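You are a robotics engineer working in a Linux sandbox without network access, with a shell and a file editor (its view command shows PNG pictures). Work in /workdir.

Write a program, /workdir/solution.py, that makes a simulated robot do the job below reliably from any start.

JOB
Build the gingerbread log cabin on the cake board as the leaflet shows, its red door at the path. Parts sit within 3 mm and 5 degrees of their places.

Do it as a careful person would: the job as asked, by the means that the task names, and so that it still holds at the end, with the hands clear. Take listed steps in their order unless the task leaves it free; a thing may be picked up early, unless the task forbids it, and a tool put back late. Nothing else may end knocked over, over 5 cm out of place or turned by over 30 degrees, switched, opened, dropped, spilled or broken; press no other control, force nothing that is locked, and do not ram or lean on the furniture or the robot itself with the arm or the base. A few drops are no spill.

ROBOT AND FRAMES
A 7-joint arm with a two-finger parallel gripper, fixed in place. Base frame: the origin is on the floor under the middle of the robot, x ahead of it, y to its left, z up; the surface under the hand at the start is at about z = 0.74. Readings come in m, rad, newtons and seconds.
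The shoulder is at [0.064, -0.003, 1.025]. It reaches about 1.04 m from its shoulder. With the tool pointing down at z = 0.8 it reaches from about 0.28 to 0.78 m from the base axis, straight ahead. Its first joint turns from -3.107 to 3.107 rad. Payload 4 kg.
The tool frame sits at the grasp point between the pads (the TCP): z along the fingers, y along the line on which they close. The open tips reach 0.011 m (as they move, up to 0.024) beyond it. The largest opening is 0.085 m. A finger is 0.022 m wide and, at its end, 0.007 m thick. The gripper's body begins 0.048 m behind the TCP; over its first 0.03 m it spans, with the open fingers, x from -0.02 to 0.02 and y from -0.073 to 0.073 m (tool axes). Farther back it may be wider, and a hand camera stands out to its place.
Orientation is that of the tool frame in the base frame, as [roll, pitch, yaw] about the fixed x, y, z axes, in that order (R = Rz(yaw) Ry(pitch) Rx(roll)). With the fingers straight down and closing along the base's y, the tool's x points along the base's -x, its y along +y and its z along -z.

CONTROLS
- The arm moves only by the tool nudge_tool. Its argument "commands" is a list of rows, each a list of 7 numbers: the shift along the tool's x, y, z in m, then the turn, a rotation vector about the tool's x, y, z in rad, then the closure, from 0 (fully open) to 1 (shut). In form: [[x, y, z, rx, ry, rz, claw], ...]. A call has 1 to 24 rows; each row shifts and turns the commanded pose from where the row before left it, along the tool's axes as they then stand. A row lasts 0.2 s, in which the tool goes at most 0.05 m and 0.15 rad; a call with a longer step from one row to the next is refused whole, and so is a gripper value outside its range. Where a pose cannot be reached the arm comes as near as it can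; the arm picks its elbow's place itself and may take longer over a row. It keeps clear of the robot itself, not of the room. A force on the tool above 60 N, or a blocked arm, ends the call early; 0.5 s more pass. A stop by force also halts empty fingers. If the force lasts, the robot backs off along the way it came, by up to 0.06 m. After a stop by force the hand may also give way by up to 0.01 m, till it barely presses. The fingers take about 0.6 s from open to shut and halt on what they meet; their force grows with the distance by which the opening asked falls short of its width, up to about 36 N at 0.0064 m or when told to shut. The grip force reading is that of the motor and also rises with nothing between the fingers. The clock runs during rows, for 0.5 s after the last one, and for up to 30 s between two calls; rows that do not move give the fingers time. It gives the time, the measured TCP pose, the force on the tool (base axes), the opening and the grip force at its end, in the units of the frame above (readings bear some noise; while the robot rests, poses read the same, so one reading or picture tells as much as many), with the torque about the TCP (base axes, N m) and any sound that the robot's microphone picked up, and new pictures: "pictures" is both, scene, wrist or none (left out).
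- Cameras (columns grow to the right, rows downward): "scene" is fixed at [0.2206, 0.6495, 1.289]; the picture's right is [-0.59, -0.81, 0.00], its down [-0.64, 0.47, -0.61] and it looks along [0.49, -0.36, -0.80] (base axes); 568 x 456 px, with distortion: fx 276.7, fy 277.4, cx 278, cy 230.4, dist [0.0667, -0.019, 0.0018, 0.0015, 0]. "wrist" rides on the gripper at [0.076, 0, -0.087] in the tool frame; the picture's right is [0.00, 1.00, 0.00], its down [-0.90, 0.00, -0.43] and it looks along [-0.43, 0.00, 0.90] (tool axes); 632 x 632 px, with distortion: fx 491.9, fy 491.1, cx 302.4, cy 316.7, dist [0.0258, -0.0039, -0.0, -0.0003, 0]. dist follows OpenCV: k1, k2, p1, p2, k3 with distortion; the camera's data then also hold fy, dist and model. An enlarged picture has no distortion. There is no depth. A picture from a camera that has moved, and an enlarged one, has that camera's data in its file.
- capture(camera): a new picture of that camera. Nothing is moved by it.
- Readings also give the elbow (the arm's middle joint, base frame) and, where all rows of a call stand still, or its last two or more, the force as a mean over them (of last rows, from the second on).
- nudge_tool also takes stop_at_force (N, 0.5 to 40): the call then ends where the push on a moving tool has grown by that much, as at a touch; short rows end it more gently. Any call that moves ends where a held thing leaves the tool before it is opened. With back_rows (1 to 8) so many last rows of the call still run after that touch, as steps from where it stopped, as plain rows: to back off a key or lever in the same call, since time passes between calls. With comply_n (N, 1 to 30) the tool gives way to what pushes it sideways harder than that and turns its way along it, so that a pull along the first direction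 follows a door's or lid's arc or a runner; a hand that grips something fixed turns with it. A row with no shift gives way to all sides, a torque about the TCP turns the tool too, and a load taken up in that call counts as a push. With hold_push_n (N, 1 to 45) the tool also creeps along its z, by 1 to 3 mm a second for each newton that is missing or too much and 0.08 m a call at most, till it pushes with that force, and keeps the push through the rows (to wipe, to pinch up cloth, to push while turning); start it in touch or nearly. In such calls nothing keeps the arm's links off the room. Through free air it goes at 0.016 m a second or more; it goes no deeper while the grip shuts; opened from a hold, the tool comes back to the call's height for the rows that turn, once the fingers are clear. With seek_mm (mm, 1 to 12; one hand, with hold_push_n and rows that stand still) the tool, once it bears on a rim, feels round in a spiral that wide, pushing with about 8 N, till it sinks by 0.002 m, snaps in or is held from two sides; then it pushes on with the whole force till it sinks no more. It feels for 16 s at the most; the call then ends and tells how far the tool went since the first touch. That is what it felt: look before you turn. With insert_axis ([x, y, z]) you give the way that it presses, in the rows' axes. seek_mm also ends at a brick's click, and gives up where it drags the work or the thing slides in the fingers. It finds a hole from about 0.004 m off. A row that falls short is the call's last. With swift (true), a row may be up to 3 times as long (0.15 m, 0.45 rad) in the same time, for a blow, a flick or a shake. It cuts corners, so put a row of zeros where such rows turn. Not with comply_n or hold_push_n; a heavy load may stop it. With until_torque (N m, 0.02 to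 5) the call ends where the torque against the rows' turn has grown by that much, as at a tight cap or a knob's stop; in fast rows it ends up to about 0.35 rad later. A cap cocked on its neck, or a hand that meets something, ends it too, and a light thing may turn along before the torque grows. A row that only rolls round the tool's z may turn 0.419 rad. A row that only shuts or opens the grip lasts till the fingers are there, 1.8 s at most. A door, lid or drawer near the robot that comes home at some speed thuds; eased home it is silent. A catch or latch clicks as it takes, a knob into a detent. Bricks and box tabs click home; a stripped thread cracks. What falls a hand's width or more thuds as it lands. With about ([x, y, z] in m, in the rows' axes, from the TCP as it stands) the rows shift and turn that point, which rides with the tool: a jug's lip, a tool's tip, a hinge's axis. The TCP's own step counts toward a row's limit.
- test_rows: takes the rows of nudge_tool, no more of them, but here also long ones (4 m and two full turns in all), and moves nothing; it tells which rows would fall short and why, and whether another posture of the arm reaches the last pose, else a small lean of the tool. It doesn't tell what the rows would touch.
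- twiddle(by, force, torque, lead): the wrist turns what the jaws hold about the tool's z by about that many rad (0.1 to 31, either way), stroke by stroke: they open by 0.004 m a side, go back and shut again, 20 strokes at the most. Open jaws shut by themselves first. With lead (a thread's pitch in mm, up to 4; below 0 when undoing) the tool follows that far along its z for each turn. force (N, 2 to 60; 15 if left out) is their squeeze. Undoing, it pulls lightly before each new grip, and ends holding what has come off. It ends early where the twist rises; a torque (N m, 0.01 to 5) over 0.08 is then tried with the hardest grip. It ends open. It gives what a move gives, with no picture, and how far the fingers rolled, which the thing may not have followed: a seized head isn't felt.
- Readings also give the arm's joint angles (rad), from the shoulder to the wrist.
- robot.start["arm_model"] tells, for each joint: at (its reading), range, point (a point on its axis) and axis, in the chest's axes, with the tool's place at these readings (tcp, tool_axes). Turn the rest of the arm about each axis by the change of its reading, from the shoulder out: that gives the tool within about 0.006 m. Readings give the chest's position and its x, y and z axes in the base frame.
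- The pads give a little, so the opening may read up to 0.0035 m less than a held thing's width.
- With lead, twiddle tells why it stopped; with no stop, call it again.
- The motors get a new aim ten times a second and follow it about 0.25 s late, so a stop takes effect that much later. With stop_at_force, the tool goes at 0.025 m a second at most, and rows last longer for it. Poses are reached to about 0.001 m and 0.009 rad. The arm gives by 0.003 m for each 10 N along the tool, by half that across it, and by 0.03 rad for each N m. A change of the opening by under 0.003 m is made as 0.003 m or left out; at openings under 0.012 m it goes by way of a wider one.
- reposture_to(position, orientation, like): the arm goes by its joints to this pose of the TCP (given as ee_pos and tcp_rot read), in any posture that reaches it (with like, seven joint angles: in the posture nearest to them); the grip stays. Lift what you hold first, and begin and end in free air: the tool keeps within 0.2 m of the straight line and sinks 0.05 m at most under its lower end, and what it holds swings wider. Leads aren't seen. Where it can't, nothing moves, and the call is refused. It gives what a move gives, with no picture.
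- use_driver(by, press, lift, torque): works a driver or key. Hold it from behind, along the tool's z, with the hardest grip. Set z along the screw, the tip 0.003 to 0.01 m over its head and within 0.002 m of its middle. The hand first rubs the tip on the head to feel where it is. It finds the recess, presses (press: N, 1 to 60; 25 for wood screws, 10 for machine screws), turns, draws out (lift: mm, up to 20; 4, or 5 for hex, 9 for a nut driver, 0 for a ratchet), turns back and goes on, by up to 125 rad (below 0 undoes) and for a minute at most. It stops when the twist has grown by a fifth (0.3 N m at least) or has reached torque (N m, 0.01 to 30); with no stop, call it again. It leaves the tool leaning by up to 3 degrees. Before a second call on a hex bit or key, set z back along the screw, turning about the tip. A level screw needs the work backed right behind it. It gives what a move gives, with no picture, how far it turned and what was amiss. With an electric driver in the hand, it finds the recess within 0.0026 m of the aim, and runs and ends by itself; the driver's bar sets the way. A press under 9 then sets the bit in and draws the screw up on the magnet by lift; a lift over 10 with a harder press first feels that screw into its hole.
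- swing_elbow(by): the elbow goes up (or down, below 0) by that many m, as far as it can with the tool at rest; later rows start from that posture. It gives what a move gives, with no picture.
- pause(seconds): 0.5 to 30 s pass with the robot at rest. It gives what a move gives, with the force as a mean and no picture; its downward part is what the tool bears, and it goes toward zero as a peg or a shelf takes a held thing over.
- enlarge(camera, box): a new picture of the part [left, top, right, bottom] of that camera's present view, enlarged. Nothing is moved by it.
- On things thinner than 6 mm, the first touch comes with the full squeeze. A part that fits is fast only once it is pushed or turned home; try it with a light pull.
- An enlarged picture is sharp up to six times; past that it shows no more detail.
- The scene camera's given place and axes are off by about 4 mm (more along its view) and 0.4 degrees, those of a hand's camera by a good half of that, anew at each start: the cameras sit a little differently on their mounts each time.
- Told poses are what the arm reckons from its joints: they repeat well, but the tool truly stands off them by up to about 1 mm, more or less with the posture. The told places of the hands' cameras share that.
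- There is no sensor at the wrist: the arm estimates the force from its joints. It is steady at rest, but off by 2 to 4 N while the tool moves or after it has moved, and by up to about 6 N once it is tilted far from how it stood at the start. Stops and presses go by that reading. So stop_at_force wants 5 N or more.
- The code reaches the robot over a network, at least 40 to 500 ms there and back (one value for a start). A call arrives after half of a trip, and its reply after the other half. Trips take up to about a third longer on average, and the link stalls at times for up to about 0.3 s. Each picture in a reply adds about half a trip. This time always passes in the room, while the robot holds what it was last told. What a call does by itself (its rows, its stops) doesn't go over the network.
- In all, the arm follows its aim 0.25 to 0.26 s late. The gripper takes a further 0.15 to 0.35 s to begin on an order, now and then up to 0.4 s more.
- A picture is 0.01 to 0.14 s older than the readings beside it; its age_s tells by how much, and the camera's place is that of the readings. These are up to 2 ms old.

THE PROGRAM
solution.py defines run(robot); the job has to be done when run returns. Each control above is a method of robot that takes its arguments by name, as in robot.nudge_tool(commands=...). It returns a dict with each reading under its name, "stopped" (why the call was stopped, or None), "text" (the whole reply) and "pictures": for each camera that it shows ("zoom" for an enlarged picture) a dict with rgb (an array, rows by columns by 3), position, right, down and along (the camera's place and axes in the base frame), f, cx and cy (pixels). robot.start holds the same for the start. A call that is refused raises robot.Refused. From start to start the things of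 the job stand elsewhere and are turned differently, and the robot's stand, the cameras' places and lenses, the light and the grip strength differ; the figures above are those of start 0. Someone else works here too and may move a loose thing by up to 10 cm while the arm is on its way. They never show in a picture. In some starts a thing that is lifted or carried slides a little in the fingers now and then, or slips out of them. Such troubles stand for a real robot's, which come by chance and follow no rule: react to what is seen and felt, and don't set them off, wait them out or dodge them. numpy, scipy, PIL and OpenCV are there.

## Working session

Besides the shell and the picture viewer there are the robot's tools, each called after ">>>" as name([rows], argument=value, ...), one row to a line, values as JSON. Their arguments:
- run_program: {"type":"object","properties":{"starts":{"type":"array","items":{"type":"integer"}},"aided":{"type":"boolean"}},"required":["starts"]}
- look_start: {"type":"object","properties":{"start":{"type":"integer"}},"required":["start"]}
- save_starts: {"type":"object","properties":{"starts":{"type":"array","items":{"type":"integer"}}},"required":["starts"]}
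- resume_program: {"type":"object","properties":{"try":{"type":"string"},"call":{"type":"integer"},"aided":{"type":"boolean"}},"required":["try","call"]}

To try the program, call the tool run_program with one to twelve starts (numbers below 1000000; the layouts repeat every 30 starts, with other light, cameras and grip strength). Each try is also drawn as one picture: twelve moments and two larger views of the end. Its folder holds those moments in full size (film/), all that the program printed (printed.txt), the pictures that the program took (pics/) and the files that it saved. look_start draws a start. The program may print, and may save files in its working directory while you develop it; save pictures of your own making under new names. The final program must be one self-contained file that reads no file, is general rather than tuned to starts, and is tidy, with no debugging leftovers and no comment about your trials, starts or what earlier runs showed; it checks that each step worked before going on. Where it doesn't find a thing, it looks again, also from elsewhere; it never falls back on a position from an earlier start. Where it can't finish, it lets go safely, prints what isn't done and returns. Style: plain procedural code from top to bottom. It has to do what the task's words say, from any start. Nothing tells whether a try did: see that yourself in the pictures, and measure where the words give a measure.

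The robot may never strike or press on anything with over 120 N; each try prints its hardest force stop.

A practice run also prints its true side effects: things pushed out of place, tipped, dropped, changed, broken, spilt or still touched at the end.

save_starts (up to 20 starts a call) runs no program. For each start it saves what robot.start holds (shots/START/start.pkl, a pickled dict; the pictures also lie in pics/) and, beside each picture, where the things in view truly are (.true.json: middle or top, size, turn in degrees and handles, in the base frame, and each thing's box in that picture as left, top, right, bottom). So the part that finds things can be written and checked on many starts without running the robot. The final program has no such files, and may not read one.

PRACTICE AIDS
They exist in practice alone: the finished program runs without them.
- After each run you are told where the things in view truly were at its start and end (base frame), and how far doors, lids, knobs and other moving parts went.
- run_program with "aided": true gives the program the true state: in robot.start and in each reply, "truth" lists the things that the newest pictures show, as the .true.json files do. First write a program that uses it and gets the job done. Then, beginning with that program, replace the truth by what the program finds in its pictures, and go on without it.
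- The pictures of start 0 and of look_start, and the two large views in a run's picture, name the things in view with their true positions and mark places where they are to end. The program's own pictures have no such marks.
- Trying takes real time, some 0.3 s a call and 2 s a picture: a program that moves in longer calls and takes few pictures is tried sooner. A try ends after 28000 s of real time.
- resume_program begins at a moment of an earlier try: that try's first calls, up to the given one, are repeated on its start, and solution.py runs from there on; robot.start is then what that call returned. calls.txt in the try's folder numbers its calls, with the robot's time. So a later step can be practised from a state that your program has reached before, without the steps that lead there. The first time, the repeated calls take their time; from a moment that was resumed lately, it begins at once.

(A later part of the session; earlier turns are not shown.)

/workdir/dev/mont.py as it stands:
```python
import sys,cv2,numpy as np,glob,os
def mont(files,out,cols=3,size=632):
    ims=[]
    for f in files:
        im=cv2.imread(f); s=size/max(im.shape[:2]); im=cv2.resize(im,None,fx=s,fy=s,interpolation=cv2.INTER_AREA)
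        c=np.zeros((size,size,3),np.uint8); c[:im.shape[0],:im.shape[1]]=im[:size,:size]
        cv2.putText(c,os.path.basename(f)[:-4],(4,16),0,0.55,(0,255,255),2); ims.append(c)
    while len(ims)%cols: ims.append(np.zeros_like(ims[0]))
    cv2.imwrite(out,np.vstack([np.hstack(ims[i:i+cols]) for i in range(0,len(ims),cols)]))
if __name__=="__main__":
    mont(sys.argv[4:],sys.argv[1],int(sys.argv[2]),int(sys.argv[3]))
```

>>> run_program(starts=[0,1,2,3,4,5,6,7,8,9], aided=true)

```text
start 0: the program ran to its end; ended at 23 s after 6 calls; force stops 0; side effects: none; picture: runs/007_start0/film.png
truly, at the start (base frame, m): cake board middle [0.574, 0.313, 0.764], turned -55.0 degrees; door log middle [0.384, 0.454, 0.754], turned -41.0 degrees; long log middle [0.642, 0.079, 0.754], turned 119.0 degrees; short log middle [0.35, 0.587, 0.754], turned -12.0 degrees; window log middle [0.326, 0.429, 0.754], turned -45.0 degrees; short log middle [0.829, 0.049, 0.754], turned 64.0 degrees; window log middle [0.459, 0.502, 0.754], turned 161.0 degrees; cabin roof middle [0.745, 0.169, 0.784], turned 37.0 degrees; cabin leaflet middle [0.712, 0.43, 0.888], turned -45.0 degrees
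truly, at the end (base frame, m): cake board middle [0.574, 0.313, 0.764], turned -55.0 degrees; door log middle [0.384, 0.454, 0.754], turned -41.0 degrees; short log middle [0.35, 0.587, 0.754], turned -12.0 degrees; window log middle [0.326, 0.429, 0.754], turned -45.0 degrees; short log middle [0.829, 0.049, 0.754], turned 64.0 degrees; window log middle [0.459, 0.502, 0.754], turned 161.0 degrees; cabin roof middle [0.745, 0.169, 0.784], turned 37.0 degrees
None
rise [-0.0001 -0.0011  0.0001] [ 0.86  0.16 -0.03  1.32  0.    1.66  2.26] [0.89 0.17 0.   1.31 0.   1.66 2.25] 0.22 None 1.9 0.7
reposture [ 0.0001 -0.0004  0.0002] [ 0.79  0.35 -0.01  0.96  0.    1.47  0.  ] [ 0.8   0.34  0.    0.97 -0.    1.46 -0.  ] 0 None 9.5 3.7
v0 [0.0004 0.0003 0.0001] [ 0.79  0.34 -0.01  0.97  0.    1.46 -0.01] [ 0.8   0.34  0.    0.97 -0.    1.46 -0.  ] 0 None 11.1 6.5
v1 [ 0.      0.0003 -0.0004] [ 0.38  0.35  0.16  0.96 -0.08  1.46  0.05] [ 0.29  0.36  0.    0.95 -0.    1.47  0.  ] 0 None 14.5 8.8
v [-0.0011 -0.0002  0.0002] [ 0.2   0.72  0.19  0.47 -0.15  1.52  0.04] [ 0.15  0.73  0.    0.45 -0.    1.52  0.  ] 0.76 None 17.2 10.5
v [0.0005 0.0004 0.0001] [ 1.08  0.52 -0.09  0.79  0.06  1.46 -0.03] [ 1.13  0.52  0.    0.79 -0.    1.46  0.  ] 0 None 22.9 14.0

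start 1: the program ran to its end; ended at 21 s after 6 calls; force stops 0; side effects: none; picture: runs/007_start1/film.png
truly, at the start (base frame, m): cake board middle [0.529, 0.349, 0.764], turned -50.0 degrees; door log middle [0.343, 0.534, 0.754], turned -47.0 degrees; long log middle [0.645, 0.083, 0.754], turned 138.0 degrees; short log middle [0.203, 0.566, 0.754], turned 6.0 degrees; window log middle [0.295, 0.47, 0.754], turned -20.0 degrees; short log middle [0.785, 0.001, 0.754], turned -10.0 degrees; window log middle [0.38, 0.625, 0.754], turned 87.0 degrees; cabin roof middle [0.72, 0.175, 0.784], turned -22.0 degrees
truly, at the end (base frame, m): cake board middle [0.529, 0.349, 0.764], turned -50.0 degrees; door log middle [0.343, 0.534, 0.754], turned -47.0 degrees; long log middle [0.645, 0.083, 0.754], turned 138.0 degrees; short log middle [0.203, 0.566, 0.754], turned 6.0 degrees; window log middle [0.295, 0.47, 0.754], turned -20.0 degrees; window log middle [0.38, 0.625, 0.754], turned 87.0 degrees; cabin roof middle [0.72, 0.175, 0.784], turned -22.0 degrees
None
rise [-0.0003 -0.0005 -0.0003] [ 0.91  0.07 -0.08  1.42  0.    1.65  2.15] [0.99 0.07 0.   1.42 0.   1.65 2.15] 0.07 None 1.8 0.6
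reposture [ 0.0005  0.0001 -0.    ] [ 0.81  0.35  0.02  0.97 -0.01  1.46  0.01] [ 0.8   0.34  0.    0.97 -0.    1.46 -0.  ] 0 None 8.8 2.6
v0 [-0.0012 -0.0002  0.0004] [ 0.81  0.34  0.02  0.97 -0.01  1.46  0.01] [ 0.8   0.34  0.    0.97 -0.    1.46 -0.  ] 0 None 10.0 4.3
v1 [-0.0008 -0.0002  0.0005] [ 0.39  0.35  0.19  0.96 -0.09  1.47  0.05] [ 0.29  0.36  0.    0.95 -0.    1.47  0.  ] 0 None 13.0 6.2
v [-0.0003  0.0001  0.0005] [ 0.28  0.62  0.21  0.66 -0.15  1.43  0.06] [ 0.21  0.62  0.    0.65  0.    1.43 -0.  ] 0.26 None 15.1 7.7
v [-0.0002 -0.0001 -0.0006] [ 1.14  0.59 -0.13  0.67  0.08  1.51 -0.03] [ 1.19  0.59  0.    0.67  0.    1.51 -0.  ] 0.2 None 20.3 10.5

start 2: the program ran to its end; ended at 22 s after 6 calls; force stops 0; side effects: none; picture: runs/007_start2/film.png
truly, at the start (base frame, m): cake board middle [0.562, 0.239, 0.764], turned -52.0 degrees; door log middle [0.452, 0.406, 0.754], turned -168.0 degrees; long log middle [0.659, 0.037, 0.754], turned -33.0 degrees; short log middle [0.307, 0.594, 0.754], turned 1.0 degrees; window log middle [0.284, 0.425, 0.754], turned -56.0 degrees; short log middle [0.771, -0.098, 0.754], turned 165.0 degrees; window log middle [0.416, 0.565, 0.754], turned -116.0 degrees; cabin roof middle [0.837, 0.027, 0.784], turned 137.0 degrees; cabin leaflet middle [0.677, 0.398, 0.888], turned -45.0 degrees
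truly, at the end (base frame, m): cake board middle [0.562, 0.239, 0.764], turned -52.0 degrees; door log middle [0.452, 0.406, 0.754], turned -168.0 degrees; long log middle [0.659, 0.037, 0.754], turned -33.0 degrees; short log middle [0.307, 0.594, 0.754], turned 1.0 degrees; window log middle [0.284, 0.425, 0.754], turned -56.0 degrees; short log middle [0.771, -0.098, 0.754], turned 165.0 degrees; window log middle [0.416, 0.565, 0.754], turned -116.0 degrees; cabin roof middle [0.837, 0.027, 0.784], turned 137.0 degrees
None
rise [ 0.0001 -0.0002  0.0005] [ 0.49  0.33 -0.22  1.1   0.07  1.71  2.45] [ 0.63  0.32  0.    1.11 -0.    1.71  2.51] 0.58 None 1.8 0.5
reposture [-0.0001  0.0002  0.0003] [ 0.81  0.34  0.02  0.97 -0.    1.46  0.01] [ 0.8   0.34  0.    0.97 -0.    1.46 -0.  ] 0 None 9.8 2.5
v0 [ 0.0003 -0.0001  0.0002] [ 0.8   0.35  0.01  0.97 -0.01  1.46  0.01] [ 0.8   0.34  0.    0.97 -0.    1.46 -0.  ] 0 None 11.0 4.3
v1 [-0.0002 -0.0008 -0.0011] [ 0.39  0.36  0.19  0.96 -0.09  1.47  0.06] [ 0.29  0.36  0.    0.95 -0.    1.47  0.  ] 0 None 14.2 6.2
v [-0.0007 -0.0006 -0.0014] [ 0.18  0.68  0.22  0.53 -0.18  1.54  0.05] [ 0.12  0.68  0.    0.52 -0.    1.53  0.  ] 0.59 None 16.6 7.8
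v [-0.0004  0.0001 -0.0002] [ 1.05  0.4  -0.19  1.    0.1   1.38 -0.06] [1.16 0.39 0.   1.   0.   1.38 0.  ] 0 None 22.2 10.5

start 3: the program crashed; ended at 15 s after 4 calls; force stops 0; side effects: none; picture: runs/007_start3/film.png
truly, at the start (base frame, m): cake board middle [0.703, 0.282, 0.764], turned -44.0 degrees; door log middle [0.383, 0.458, 0.754], turned -122.0 degrees; long log middle [0.749, 0.022, 0.754], turned 121.0 degrees; short log middle [0.491, 0.552, 0.754], turned -163.0 degrees; window log middle [0.483, 0.386, 0.754], turned -23.0 degrees; short log middle [0.963, 0.142, 0.754], turned -9.0 degrees; window log middle [0.567, 0.445, 0.754], turned -48.0 degrees; cabin roof middle [0.842, 0.09, 0.784], turned 139.0 degrees
truly, at the end (base frame, m): cake board middle [0.703, 0.282, 0.764], turned -44.0 degrees; door log middle [0.383, 0.458, 0.754], turned -122.0 degrees; long log middle [0.749, 0.022, 0.754], turned 121.0 degrees; short log middle [0.491, 0.552, 0.754], turned -163.0 degrees; window log middle [0.483, 0.386, 0.754], turned -23.0 degrees; short log middle [0.963, 0.142, 0.754], turned -9.0 degrees; window log middle [0.567, 0.445, 0.754], turned -48.0 degrees; cabin roof middle [0.842, 0.09, 0.784], turned 139.0 degrees
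None
rise [-0.0008  0.0001  0.0006] [-0.92  0.59 -1.79  1.38  0.6   1.85  2.41] [ 0.05  0.09  0.    1.4  -0.    1.65  3.09] 1.42 None 1.8 0.6
reposture [-0.0001 -0.0002  0.0002] [ 0.77  0.34 -0.05  0.97  0.02  1.46 -0.01] [ 0.8   0.34  0.    0.97 -0.    1.46 -0.  ] 0 None 9.7 2.8
v0 [0.0002 0.0003 0.0001] [ 0.77  0.35 -0.05  0.97  0.02  1.46 -0.  ] [ 0.8   0.34  0.    0.97 -0.    1.46 -0.  ] 0 None 11.1 4.8
v1 [ 0.0003  0.0002 -0.0008] [ 0.38  0.36  0.18  0.96 -0.09  1.47  0.06] [ 0.29  0.36  0.    0.95 -0.    1.47  0.  ] 0 None 14.4 6.7
Traceback (most recent call last):
  File "solution.py", line 196, in run
    b = np.array([t for t in th if t["name"]=="cabin leaflet"][0]["centre"]); b[2]=0.74
                 ~~~~~~~~~~~~~~~~~~~~~~~~~~~~~~~~~~~~~~~~~~~~~^^^
IndexError: list index out of range

start 4: the program ran to its end; ended at 22 s after 6 calls; force stops 0; side effects: none; picture: runs/007_start4/film.png
truly, at the start (base frame, m): cake board middle [0.563, 0.218, 0.764], turned -40.0 degrees; door log middle [0.379, 0.39, 0.754], turned -56.0 degrees; long log middle [0.693, 0.039, 0.754], turned 132.0 degrees; short log middle [0.316, 0.541, 0.754], turned -133.0 degrees; window log middle [0.341, 0.332, 0.754], turned -30.0 degrees; short log middle [0.913, 0.025, 0.754], turned 54.0 degrees; window log middle [0.436, 0.435, 0.754], turned 114.0 degrees; cabin roof middle [0.81, 0.084, 0.784], turned -38.0 degrees
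truly, at the end (base frame, m): cake board middle [0.563, 0.218, 0.764], turned -40.0 degrees; door log middle [0.379, 0.39, 0.754], turned -56.0 degrees; long log middle [0.693, 0.039, 0.754], turned 132.0 degrees; short log middle [0.316, 0.541, 0.754], turned -133.0 degrees; window log middle [0.341, 0.332, 0.754], turned -30.0 degrees; short log middle [0.913, 0.025, 0.754], turned 54.0 degrees; window log middle [0.436, 0.435, 0.754], turned 114.0 degrees; cabin roof middle [0.81, 0.084, 0.784], turned -38.0 degrees
None
rise [0.0001 0.0001 0.0003] [ 0.02  0.33  0.65  1.15 -0.2   1.72 -2.57] [-0.39  0.3   0.    1.13  0.    1.71 -2.75] 0.93 None 1.8 0.6
reposture [-0.0001  0.0006 -0.0002] [ 0.78  0.35 -0.04  0.97  0.01  1.46 -0.01] [ 0.8   0.34  0.    0.97 -0.    1.46 -0.  ] 0 None 9.9 2.9
v0 [-0.0003 -0.0006 -0.    ] [ 0.78  0.34 -0.04  0.97  0.01  1.46 -0.01] [ 0.8   0.34  0.    0.97 -0.    1.46 -0.  ] 0 None 11.1 4.3
v1 [ 0.0012 -0.0006  0.001 ] [ 0.36  0.36  0.14  0.95 -0.07  1.47  0.04] [ 0.29  0.36  0.    0.95 -0.    1.47  0.  ] 0 None 14.1 6.4
v [ 0.0008  0.0001 -0.0002] [ 0.17  0.69  0.18  0.5  -0.14  1.6   0.05] [ 0.12  0.68  0.    0.5  -0.    1.59 -0.  ] 0.64 None 16.1 8.3
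v [-0.0004 -0.0001  0.0016] [ 1.06  0.37 -0.22  1.04  0.1   1.38 -0.06] [ 1.2   0.35  0.    1.06  0.    1.37 -0.  ] 0 None 21.5 11.8

start 5: the program ran to its end; ended at 24 s after 6 calls; force stops 0; side effects: none; picture: runs/007_start5/film.png
truly, at the start (base frame, m): cake board middle [0.501, 0.299, 0.764], turned -40.0 degrees; door log middle [0.316, 0.417, 0.754], turned -24.0 degrees; long log middle [0.524, 0.093, 0.754], turned -35.0 degrees; short log middle [0.334, 0.56, 0.754], turned -143.0 degrees; window log middle [0.198, 0.432, 0.754], turned 140.0 degrees; short log middle [0.766, -0.003, 0.754], turned 112.0 degrees; window log middle [0.458, 0.608, 0.754], turned 105.0 degrees; cabin roof middle [0.675, 0.139, 0.784], turned 21.0 degrees
truly, at the end (base frame, m): cake board middle [0.501, 0.299, 0.764], turned -40.0 degrees; door log middle [0.316, 0.417, 0.754], turned -24.0 degrees; long log middle [0.524, 0.093, 0.754], turned -35.0 degrees; short log middle [0.334, 0.56, 0.754], turned -143.0 degrees; window log middle [0.198, 0.432, 0.754], turned 140.0 degrees; short log middle [0.766, -0.003, 0.754], turned 112.0 degrees; window log middle [0.458, 0.608, 0.754], turned 105.0 degrees; cabin roof middle [0.675, 0.139, 0.784], turned 21.0 degrees
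None
rise [-0.0001 -0.0002  0.0003] [ 2.   -0.61  1.24  1.44  0.61  1.87  2.51] [-0.09  0.08  0.    1.41  0.    1.65 -3.06] 1.37 None 1.9 0.4
reposture [ 0.0004  0.0002 -0.0006] [ 0.79  0.34 -0.01  0.97  0.    1.46  0.  ] [ 0.8   0.34  0.    0.97 -0.    1.46 -0.  ] 0 None 10.2 2.4
v0 [-0.0003 -0.0007  0.0007] [ 0.79  0.34 -0.01  0.97  0.    1.46 -0.  ] [ 0.8   0.34  0.    0.97 -0.    1.46 -0.  ] 0 None 11.6 3.9
v1 [-0.0007 -0.0008  0.0003] [ 0.38  0.36  0.17  0.95 -0.08  1.48  0.05] [ 0.29  0.36  0.    0.95 -0.    1.47  0.  ] 0 None 15.1 5.4
v [-0.0011 -0.0011  0.0004] [ 0.15  0.7   0.21  0.49 -0.16  1.56  0.04] [ 0.1   0.7   0.    0.48  0.    1.55 -0.  ] 0.68 None 17.7 7.2
v [-0.0001  0.0002 -0.0011] [ 1.05  0.37 -0.15  1.04  0.08  1.37 -0.04] [ 1.14  0.36  0.    1.04  0.    1.37 -0.  ] 0 None 23.6 9.9

start 6: the program ran to its end; ended at 21 s after 6 calls; force stops 0; side effects: none; picture: runs/007_start6/film.png
truly, at the start (base frame, m): cake board middle [0.531, 0.214, 0.764], turned -41.0 degrees; door log middle [0.337, 0.333, 0.754], turned -50.0 degrees; long log middle [0.634, 0.011, 0.754], turned 148.0 degrees; short log middle [0.203, 0.504, 0.754], turned -103.0 degrees; window log middle [0.266, 0.35, 0.754], turned -48.0 degrees; short log middle [0.837, -0.028, 0.754], turned 10.0 degrees; window log middle [0.338, 0.396, 0.754], turned -38.0 degrees; cabin roof middle [0.723, 0.078, 0.784], turned -46.0 degrees; cabin leaflet middle [0.631, 0.373, 0.888], turned -44.0 degrees
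truly, at the end (base frame, m): cake board middle [0.531, 0.214, 0.764], turned -41.0 degrees; door log middle [0.337, 0.333, 0.754], turned -50.0 degrees; long log middle [0.634, 0.011, 0.754], turned 148.0 degrees; short log middle [0.203, 0.504, 0.754], turned -103.0 degrees; window log middle [0.266, 0.35, 0.754], turned -48.0 degrees; short log middle [0.837, -0.028, 0.754], turned 10.0 degrees; window log middle [0.338, 0.396, 0.754], turned -38.0 degrees; cabin roof middle [0.723, 0.078, 0.784], turned -46.0 degrees
None
rise [ 0.0002 -0.0002  0.0002] [ 0.5   0.24 -0.25  1.22  0.06  1.68  2.4 ] [ 0.68  0.23  0.    1.23 -0.    1.68  2.46] 0.51 None 1.8 0.6
reposture [-0.0006 -0.0003 -0.    ] [0.8  0.34 0.   0.98 0.   1.46 0.  ] [ 0.8   0.34  0.    0.97 -0.    1.46 -0.  ] 0 None 9.4 2.9
v0 [ 0.0008  0.0001 -0.    ] [ 0.8   0.34  0.    0.97 -0.    1.46  0.  ] [ 0.8   0.34  0.    0.97 -0.    1.46 -0.  ] 0 None 10.6 5.0
v1 [0.0006 0.0002 0.0001] [ 0.38  0.36  0.18  0.94 -0.09  1.48  0.05] [ 0.29  0.36  0.    0.95 -0.    1.47  0.  ] 0 None 13.7 7.9
v [ 0.0003  0.0004 -0.0007] [ 0.17  0.6   0.22  0.66 -0.16  1.53  0.07] [ 0.09  0.6   0.    0.65 -0.    1.52 -0.  ] 0.25 None 15.7 9.6
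v [0.0003 0.0001 0.0004] [ 1.02  0.3  -0.28  1.14  0.11  1.35 -0.07] [ 1.21  0.28  0.    1.16 -0.    1.34  0.  ] 0 None 21.1 12.7

start 7: the program crashed; ended at 14 s after 4 calls; force stops 0; side effects: none; picture: runs/007_start7/film.png
truly, at the start (base frame, m): cake board middle [0.651, 0.23, 0.764], turned 151.0 degrees; door log middle [0.459, 0.427, 0.754], turned -54.0 degrees; long log middle [0.772, -0.005, 0.754], turned -44.0 degrees; short log middle [0.399, 0.59, 0.754], turned 105.0 degrees; window log middle [0.384, 0.381, 0.754], turned -46.0 degrees; short log middle [0.883, -0.078, 0.754], turned -96.0 degrees; window log middle [0.534, 0.553, 0.754], turned 29.0 degrees; cabin roof middle [0.934, 0.086, 0.784], turned 141.0 degrees; cabin leaflet middle [0.748, 0.394, 0.888], turned -45.0 degrees
truly, at the end (base frame, m): cake board middle [0.651, 0.23, 0.764], turned 151.0 degrees; door log middle [0.459, 0.427, 0.754], turned -54.0 degrees; long log middle [0.772, -0.005, 0.754], turned -44.0 degrees; short log middle [0.399, 0.59, 0.754], turned 105.0 degrees; window log middle [0.384, 0.381, 0.754], turned -46.0 degrees; short log middle [0.883, -0.078, 0.754], turned -96.0 degrees; window log middle [0.534, 0.553, 0.754], turned 29.0 degrees; cabin roof middle [0.934, 0.086, 0.784], turned 141.0 degrees
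None
rise [ 0.0006 -0.0004  0.0007] [ 0.18  0.13 -0.48  1.37  0.06  1.66  2.49] [ 0.59  0.1   0.    1.38 -0.    1.65  2.55] 0.64 None 1.8 0.6
reposture [ 0.0001  0.0001 -0.0002] [ 0.76  0.35 -0.06  0.96  0.03  1.47 -0.02] [ 0.8   0.34  0.    0.97 -0.    1.46 -0.  ] 0 None 9.8 2.6
v0 [-0.     -0.0002 -0.    ] [ 0.76  0.34 -0.06  0.98  0.02  1.45 -0.01] [ 0.8   0.34  0.    0.97 -0.    1.46 -0.  ] 0 None 11.0 4.4
v1 [ 0.     -0.0001 -0.    ] [ 0.38  0.36  0.16  0.96 -0.08  1.46  0.05] [ 0.29  0.36  0.    0.95 -0.    1.47  0.  ] 0 None 14.2 6.3
Traceback (most recent call last):
  File "solution.py", line 196, in run
    b = np.array([t for t in th if t["name"]=="cabin leaflet"][0]["centre"]); b[2]=0.74
                 ~~~~~~~~~~~~~~~~~~~~~~~~~~~~~~~~~~~~~~~~~~~~~^^^
IndexError: list index out of range

start 8: the program ran to its end; ended at 22 s after 6 calls; force stops 0; side effects: none; picture: runs/007_start8/film.png
truly, at the start (base frame, m): cake board middle [0.63, 0.203, 0.764], turned -47.0 degrees; door log middle [0.447, 0.362, 0.754], turned 117.0 degrees; long log middle [0.717, -0.005, 0.754], turned -63.0 degrees; short log middle [0.338, 0.458, 0.754], turned 87.0 degrees; window log middle [0.39, 0.282, 0.754], turned -11.0 degrees; short log middle [0.839, -0.091, 0.754], turned 139.0 degrees; window log middle [0.525, 0.524, 0.754], turned 162.0 degrees; cabin roof middle [0.939, 0.005, 0.784], turned 106.0 degrees; cabin leaflet middle [0.748, 0.324, 0.888], turned -45.0 degrees
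truly, at the end (base frame, m): cake board middle [0.63, 0.203, 0.764], turned -47.0 degrees; door log middle [0.447, 0.362, 0.754], turned 117.0 degrees; long log middle [0.717, -0.005, 0.754], turned -63.0 degrees; short log middle [0.338, 0.458, 0.754], turned 87.0 degrees; window log middle [0.39, 0.282, 0.754], turned -11.0 degrees; short log middle [0.839, -0.091, 0.754], turned 139.0 degrees; window log middle [0.525, 0.524, 0.754], turned 162.0 degrees; cabin roof middle [0.939, 0.005, 0.784], turned 106.0 degrees
None
rise [0.0001 0.     0.0002] [-0.31  0.12 -0.82  1.4   0.09  1.65  2.64] [ 0.4   0.07  0.    1.42 -0.    1.65  2.74] 0.91 None 1.8 0.5
reposture [ 0.0007  0.0003 -0.0007] [ 0.78  0.35 -0.04  0.96  0.02  1.46 -0.  ] [ 0.8   0.34  0.    0.97 -0.    1.46 -0.  ] 0 None 10.1 2.8
v0 [-0.0005 -0.0003  0.0006] [ 0.78  0.34 -0.04  0.97  0.01  1.46 -0.  ] [ 0.8   0.34  0.    0.97 -0.    1.46 -0.  ] 0 None 11.2 4.2
v1 [-0.0011 -0.0006 -0.0004] [ 0.36  0.35  0.14  0.96 -0.07  1.46  0.04] [ 0.29  0.36  0.    0.95 -0.    1.47  0.  ] 0 None 14.2 5.7
v [-0.0012 -0.0006 -0.0007] [ 0.07  0.72  0.21  0.5  -0.17  1.46  0.05] [ 0.02  0.72  0.    0.48 -0.    1.46  0.  ] 0.68 None 16.8 7.4
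v [-0.0002 -0.0002  0.0005] [ 0.9   0.31 -0.15  1.12  0.06  1.34 -0.04] [ 1.    0.31  0.    1.12  0.    1.35 -0.  ] 0 None 22.0 9.8

start 9: the program ran to its end; ended at 20 s after 6 calls; force stops 0; side effects: none; picture: runs/007_start9/film.png
truly, at the start (base frame, m): cake board middle [0.525, 0.281, 0.764], turned -132.0 degrees; door log middle [0.344, 0.456, 0.754], turned -50.0 degrees; long log middle [0.588, 0.082, 0.754], turned -38.0 degrees; short log middle [0.33, 0.626, 0.754], turned -136.0 degrees; window log middle [0.305, 0.392, 0.754], turned 144.0 degrees; short log middle [0.756, -0.052, 0.754], turned -150.0 degrees; window log middle [0.462, 0.564, 0.754], turned -153.0 degrees; cabin roof middle [0.743, 0.089, 0.784], turned -133.0 degrees
truly, at the end (base frame, m): cake board middle [0.525, 0.281, 0.764], turned -132.0 degrees; door log middle [0.344, 0.456, 0.754], turned -50.0 degrees; long log middle [0.588, 0.082, 0.754], turned -38.0 degrees; short log middle [0.33, 0.626, 0.754], turned -136.0 degrees; window log middle [0.305, 0.392, 0.754], turned 144.0 degrees; short log middle [0.756, -0.052, 0.754], turned -150.0 degrees; window log middle [0.462, 0.564, 0.754], turned -153.0 degrees; cabin roof middle [0.743, 0.089, 0.784], turned -133.0 degrees
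None
rise [-0.0001 -0.0006  0.0005] [ 1.17  0.19 -0.04  1.28  0.01  1.67  1.94] [1.2  0.19 0.   1.28 0.   1.67 1.94] 0 None 1.8 0.6
reposture [ 0.0003 -0.0004 -0.0007] [ 0.79  0.34 -0.01  0.97  0.    1.46 -0.  ] [ 0.8   0.34  0.    0.97 -0.    1.46 -0.  ] 0 None 8.2 2.3
v0 [-0.0003  0.0009  0.0005] [ 0.79  0.35 -0.01  0.97  0.    1.46 -0.  ] [ 0.8   0.34  0.    0.97 -0.    1.46 -0.  ] 0 None 9.3 4.7
v1 [0.0007 0.0005 0.0012] [ 0.38  0.36  0.16  0.95 -0.08  1.47  0.05] [ 0.29  0.36  0.    0.95 -0.    1.47  0.  ] 0 None 12.4 6.6
v [0.0001 0.0004 0.0005] [ 0.16  0.68  0.2   0.53 -0.16  1.54  0.06] [ 0.11  0.68  0.    0.53 -0.    1.53  0.  ] 0.58 None 14.6 8.5
v [0.0002 0.0002 0.0002] [ 1.05  0.39 -0.17  1.    0.08  1.39 -0.04] [ 1.15  0.38  0.    1.02  0.    1.38 -0.  ] 0 None 20.1 11.9
```

```bash
cd /workdir; ls runs/007_start1 runs/007_start1/pics; python3 dev/mont.py dev/a.png 4 400 $(for s in 1 2 4 5; do ls runs/007_start$s/pics/00[1-9]_wrist.png; done); python3 dev/mont.py dev/b.png 4 400 $(for s in 6 8 9 3 7; do ls runs/007_start$s/pics/00[1-9]_wrist.png; done)
```

```text
runs/007_start1:
calls.txt
film
film.png
pics
printed.txt
solution.py

runs/007_start1/pics:
000_scene.json
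000_scene.png
000_wrist.json
000_wrist.png
004_wrist.json
004_wrist.png
005_wrist.json
005_wrist.png
006_wrist.json
006_wrist.png
008_wrist.json
008_wrist.png
```

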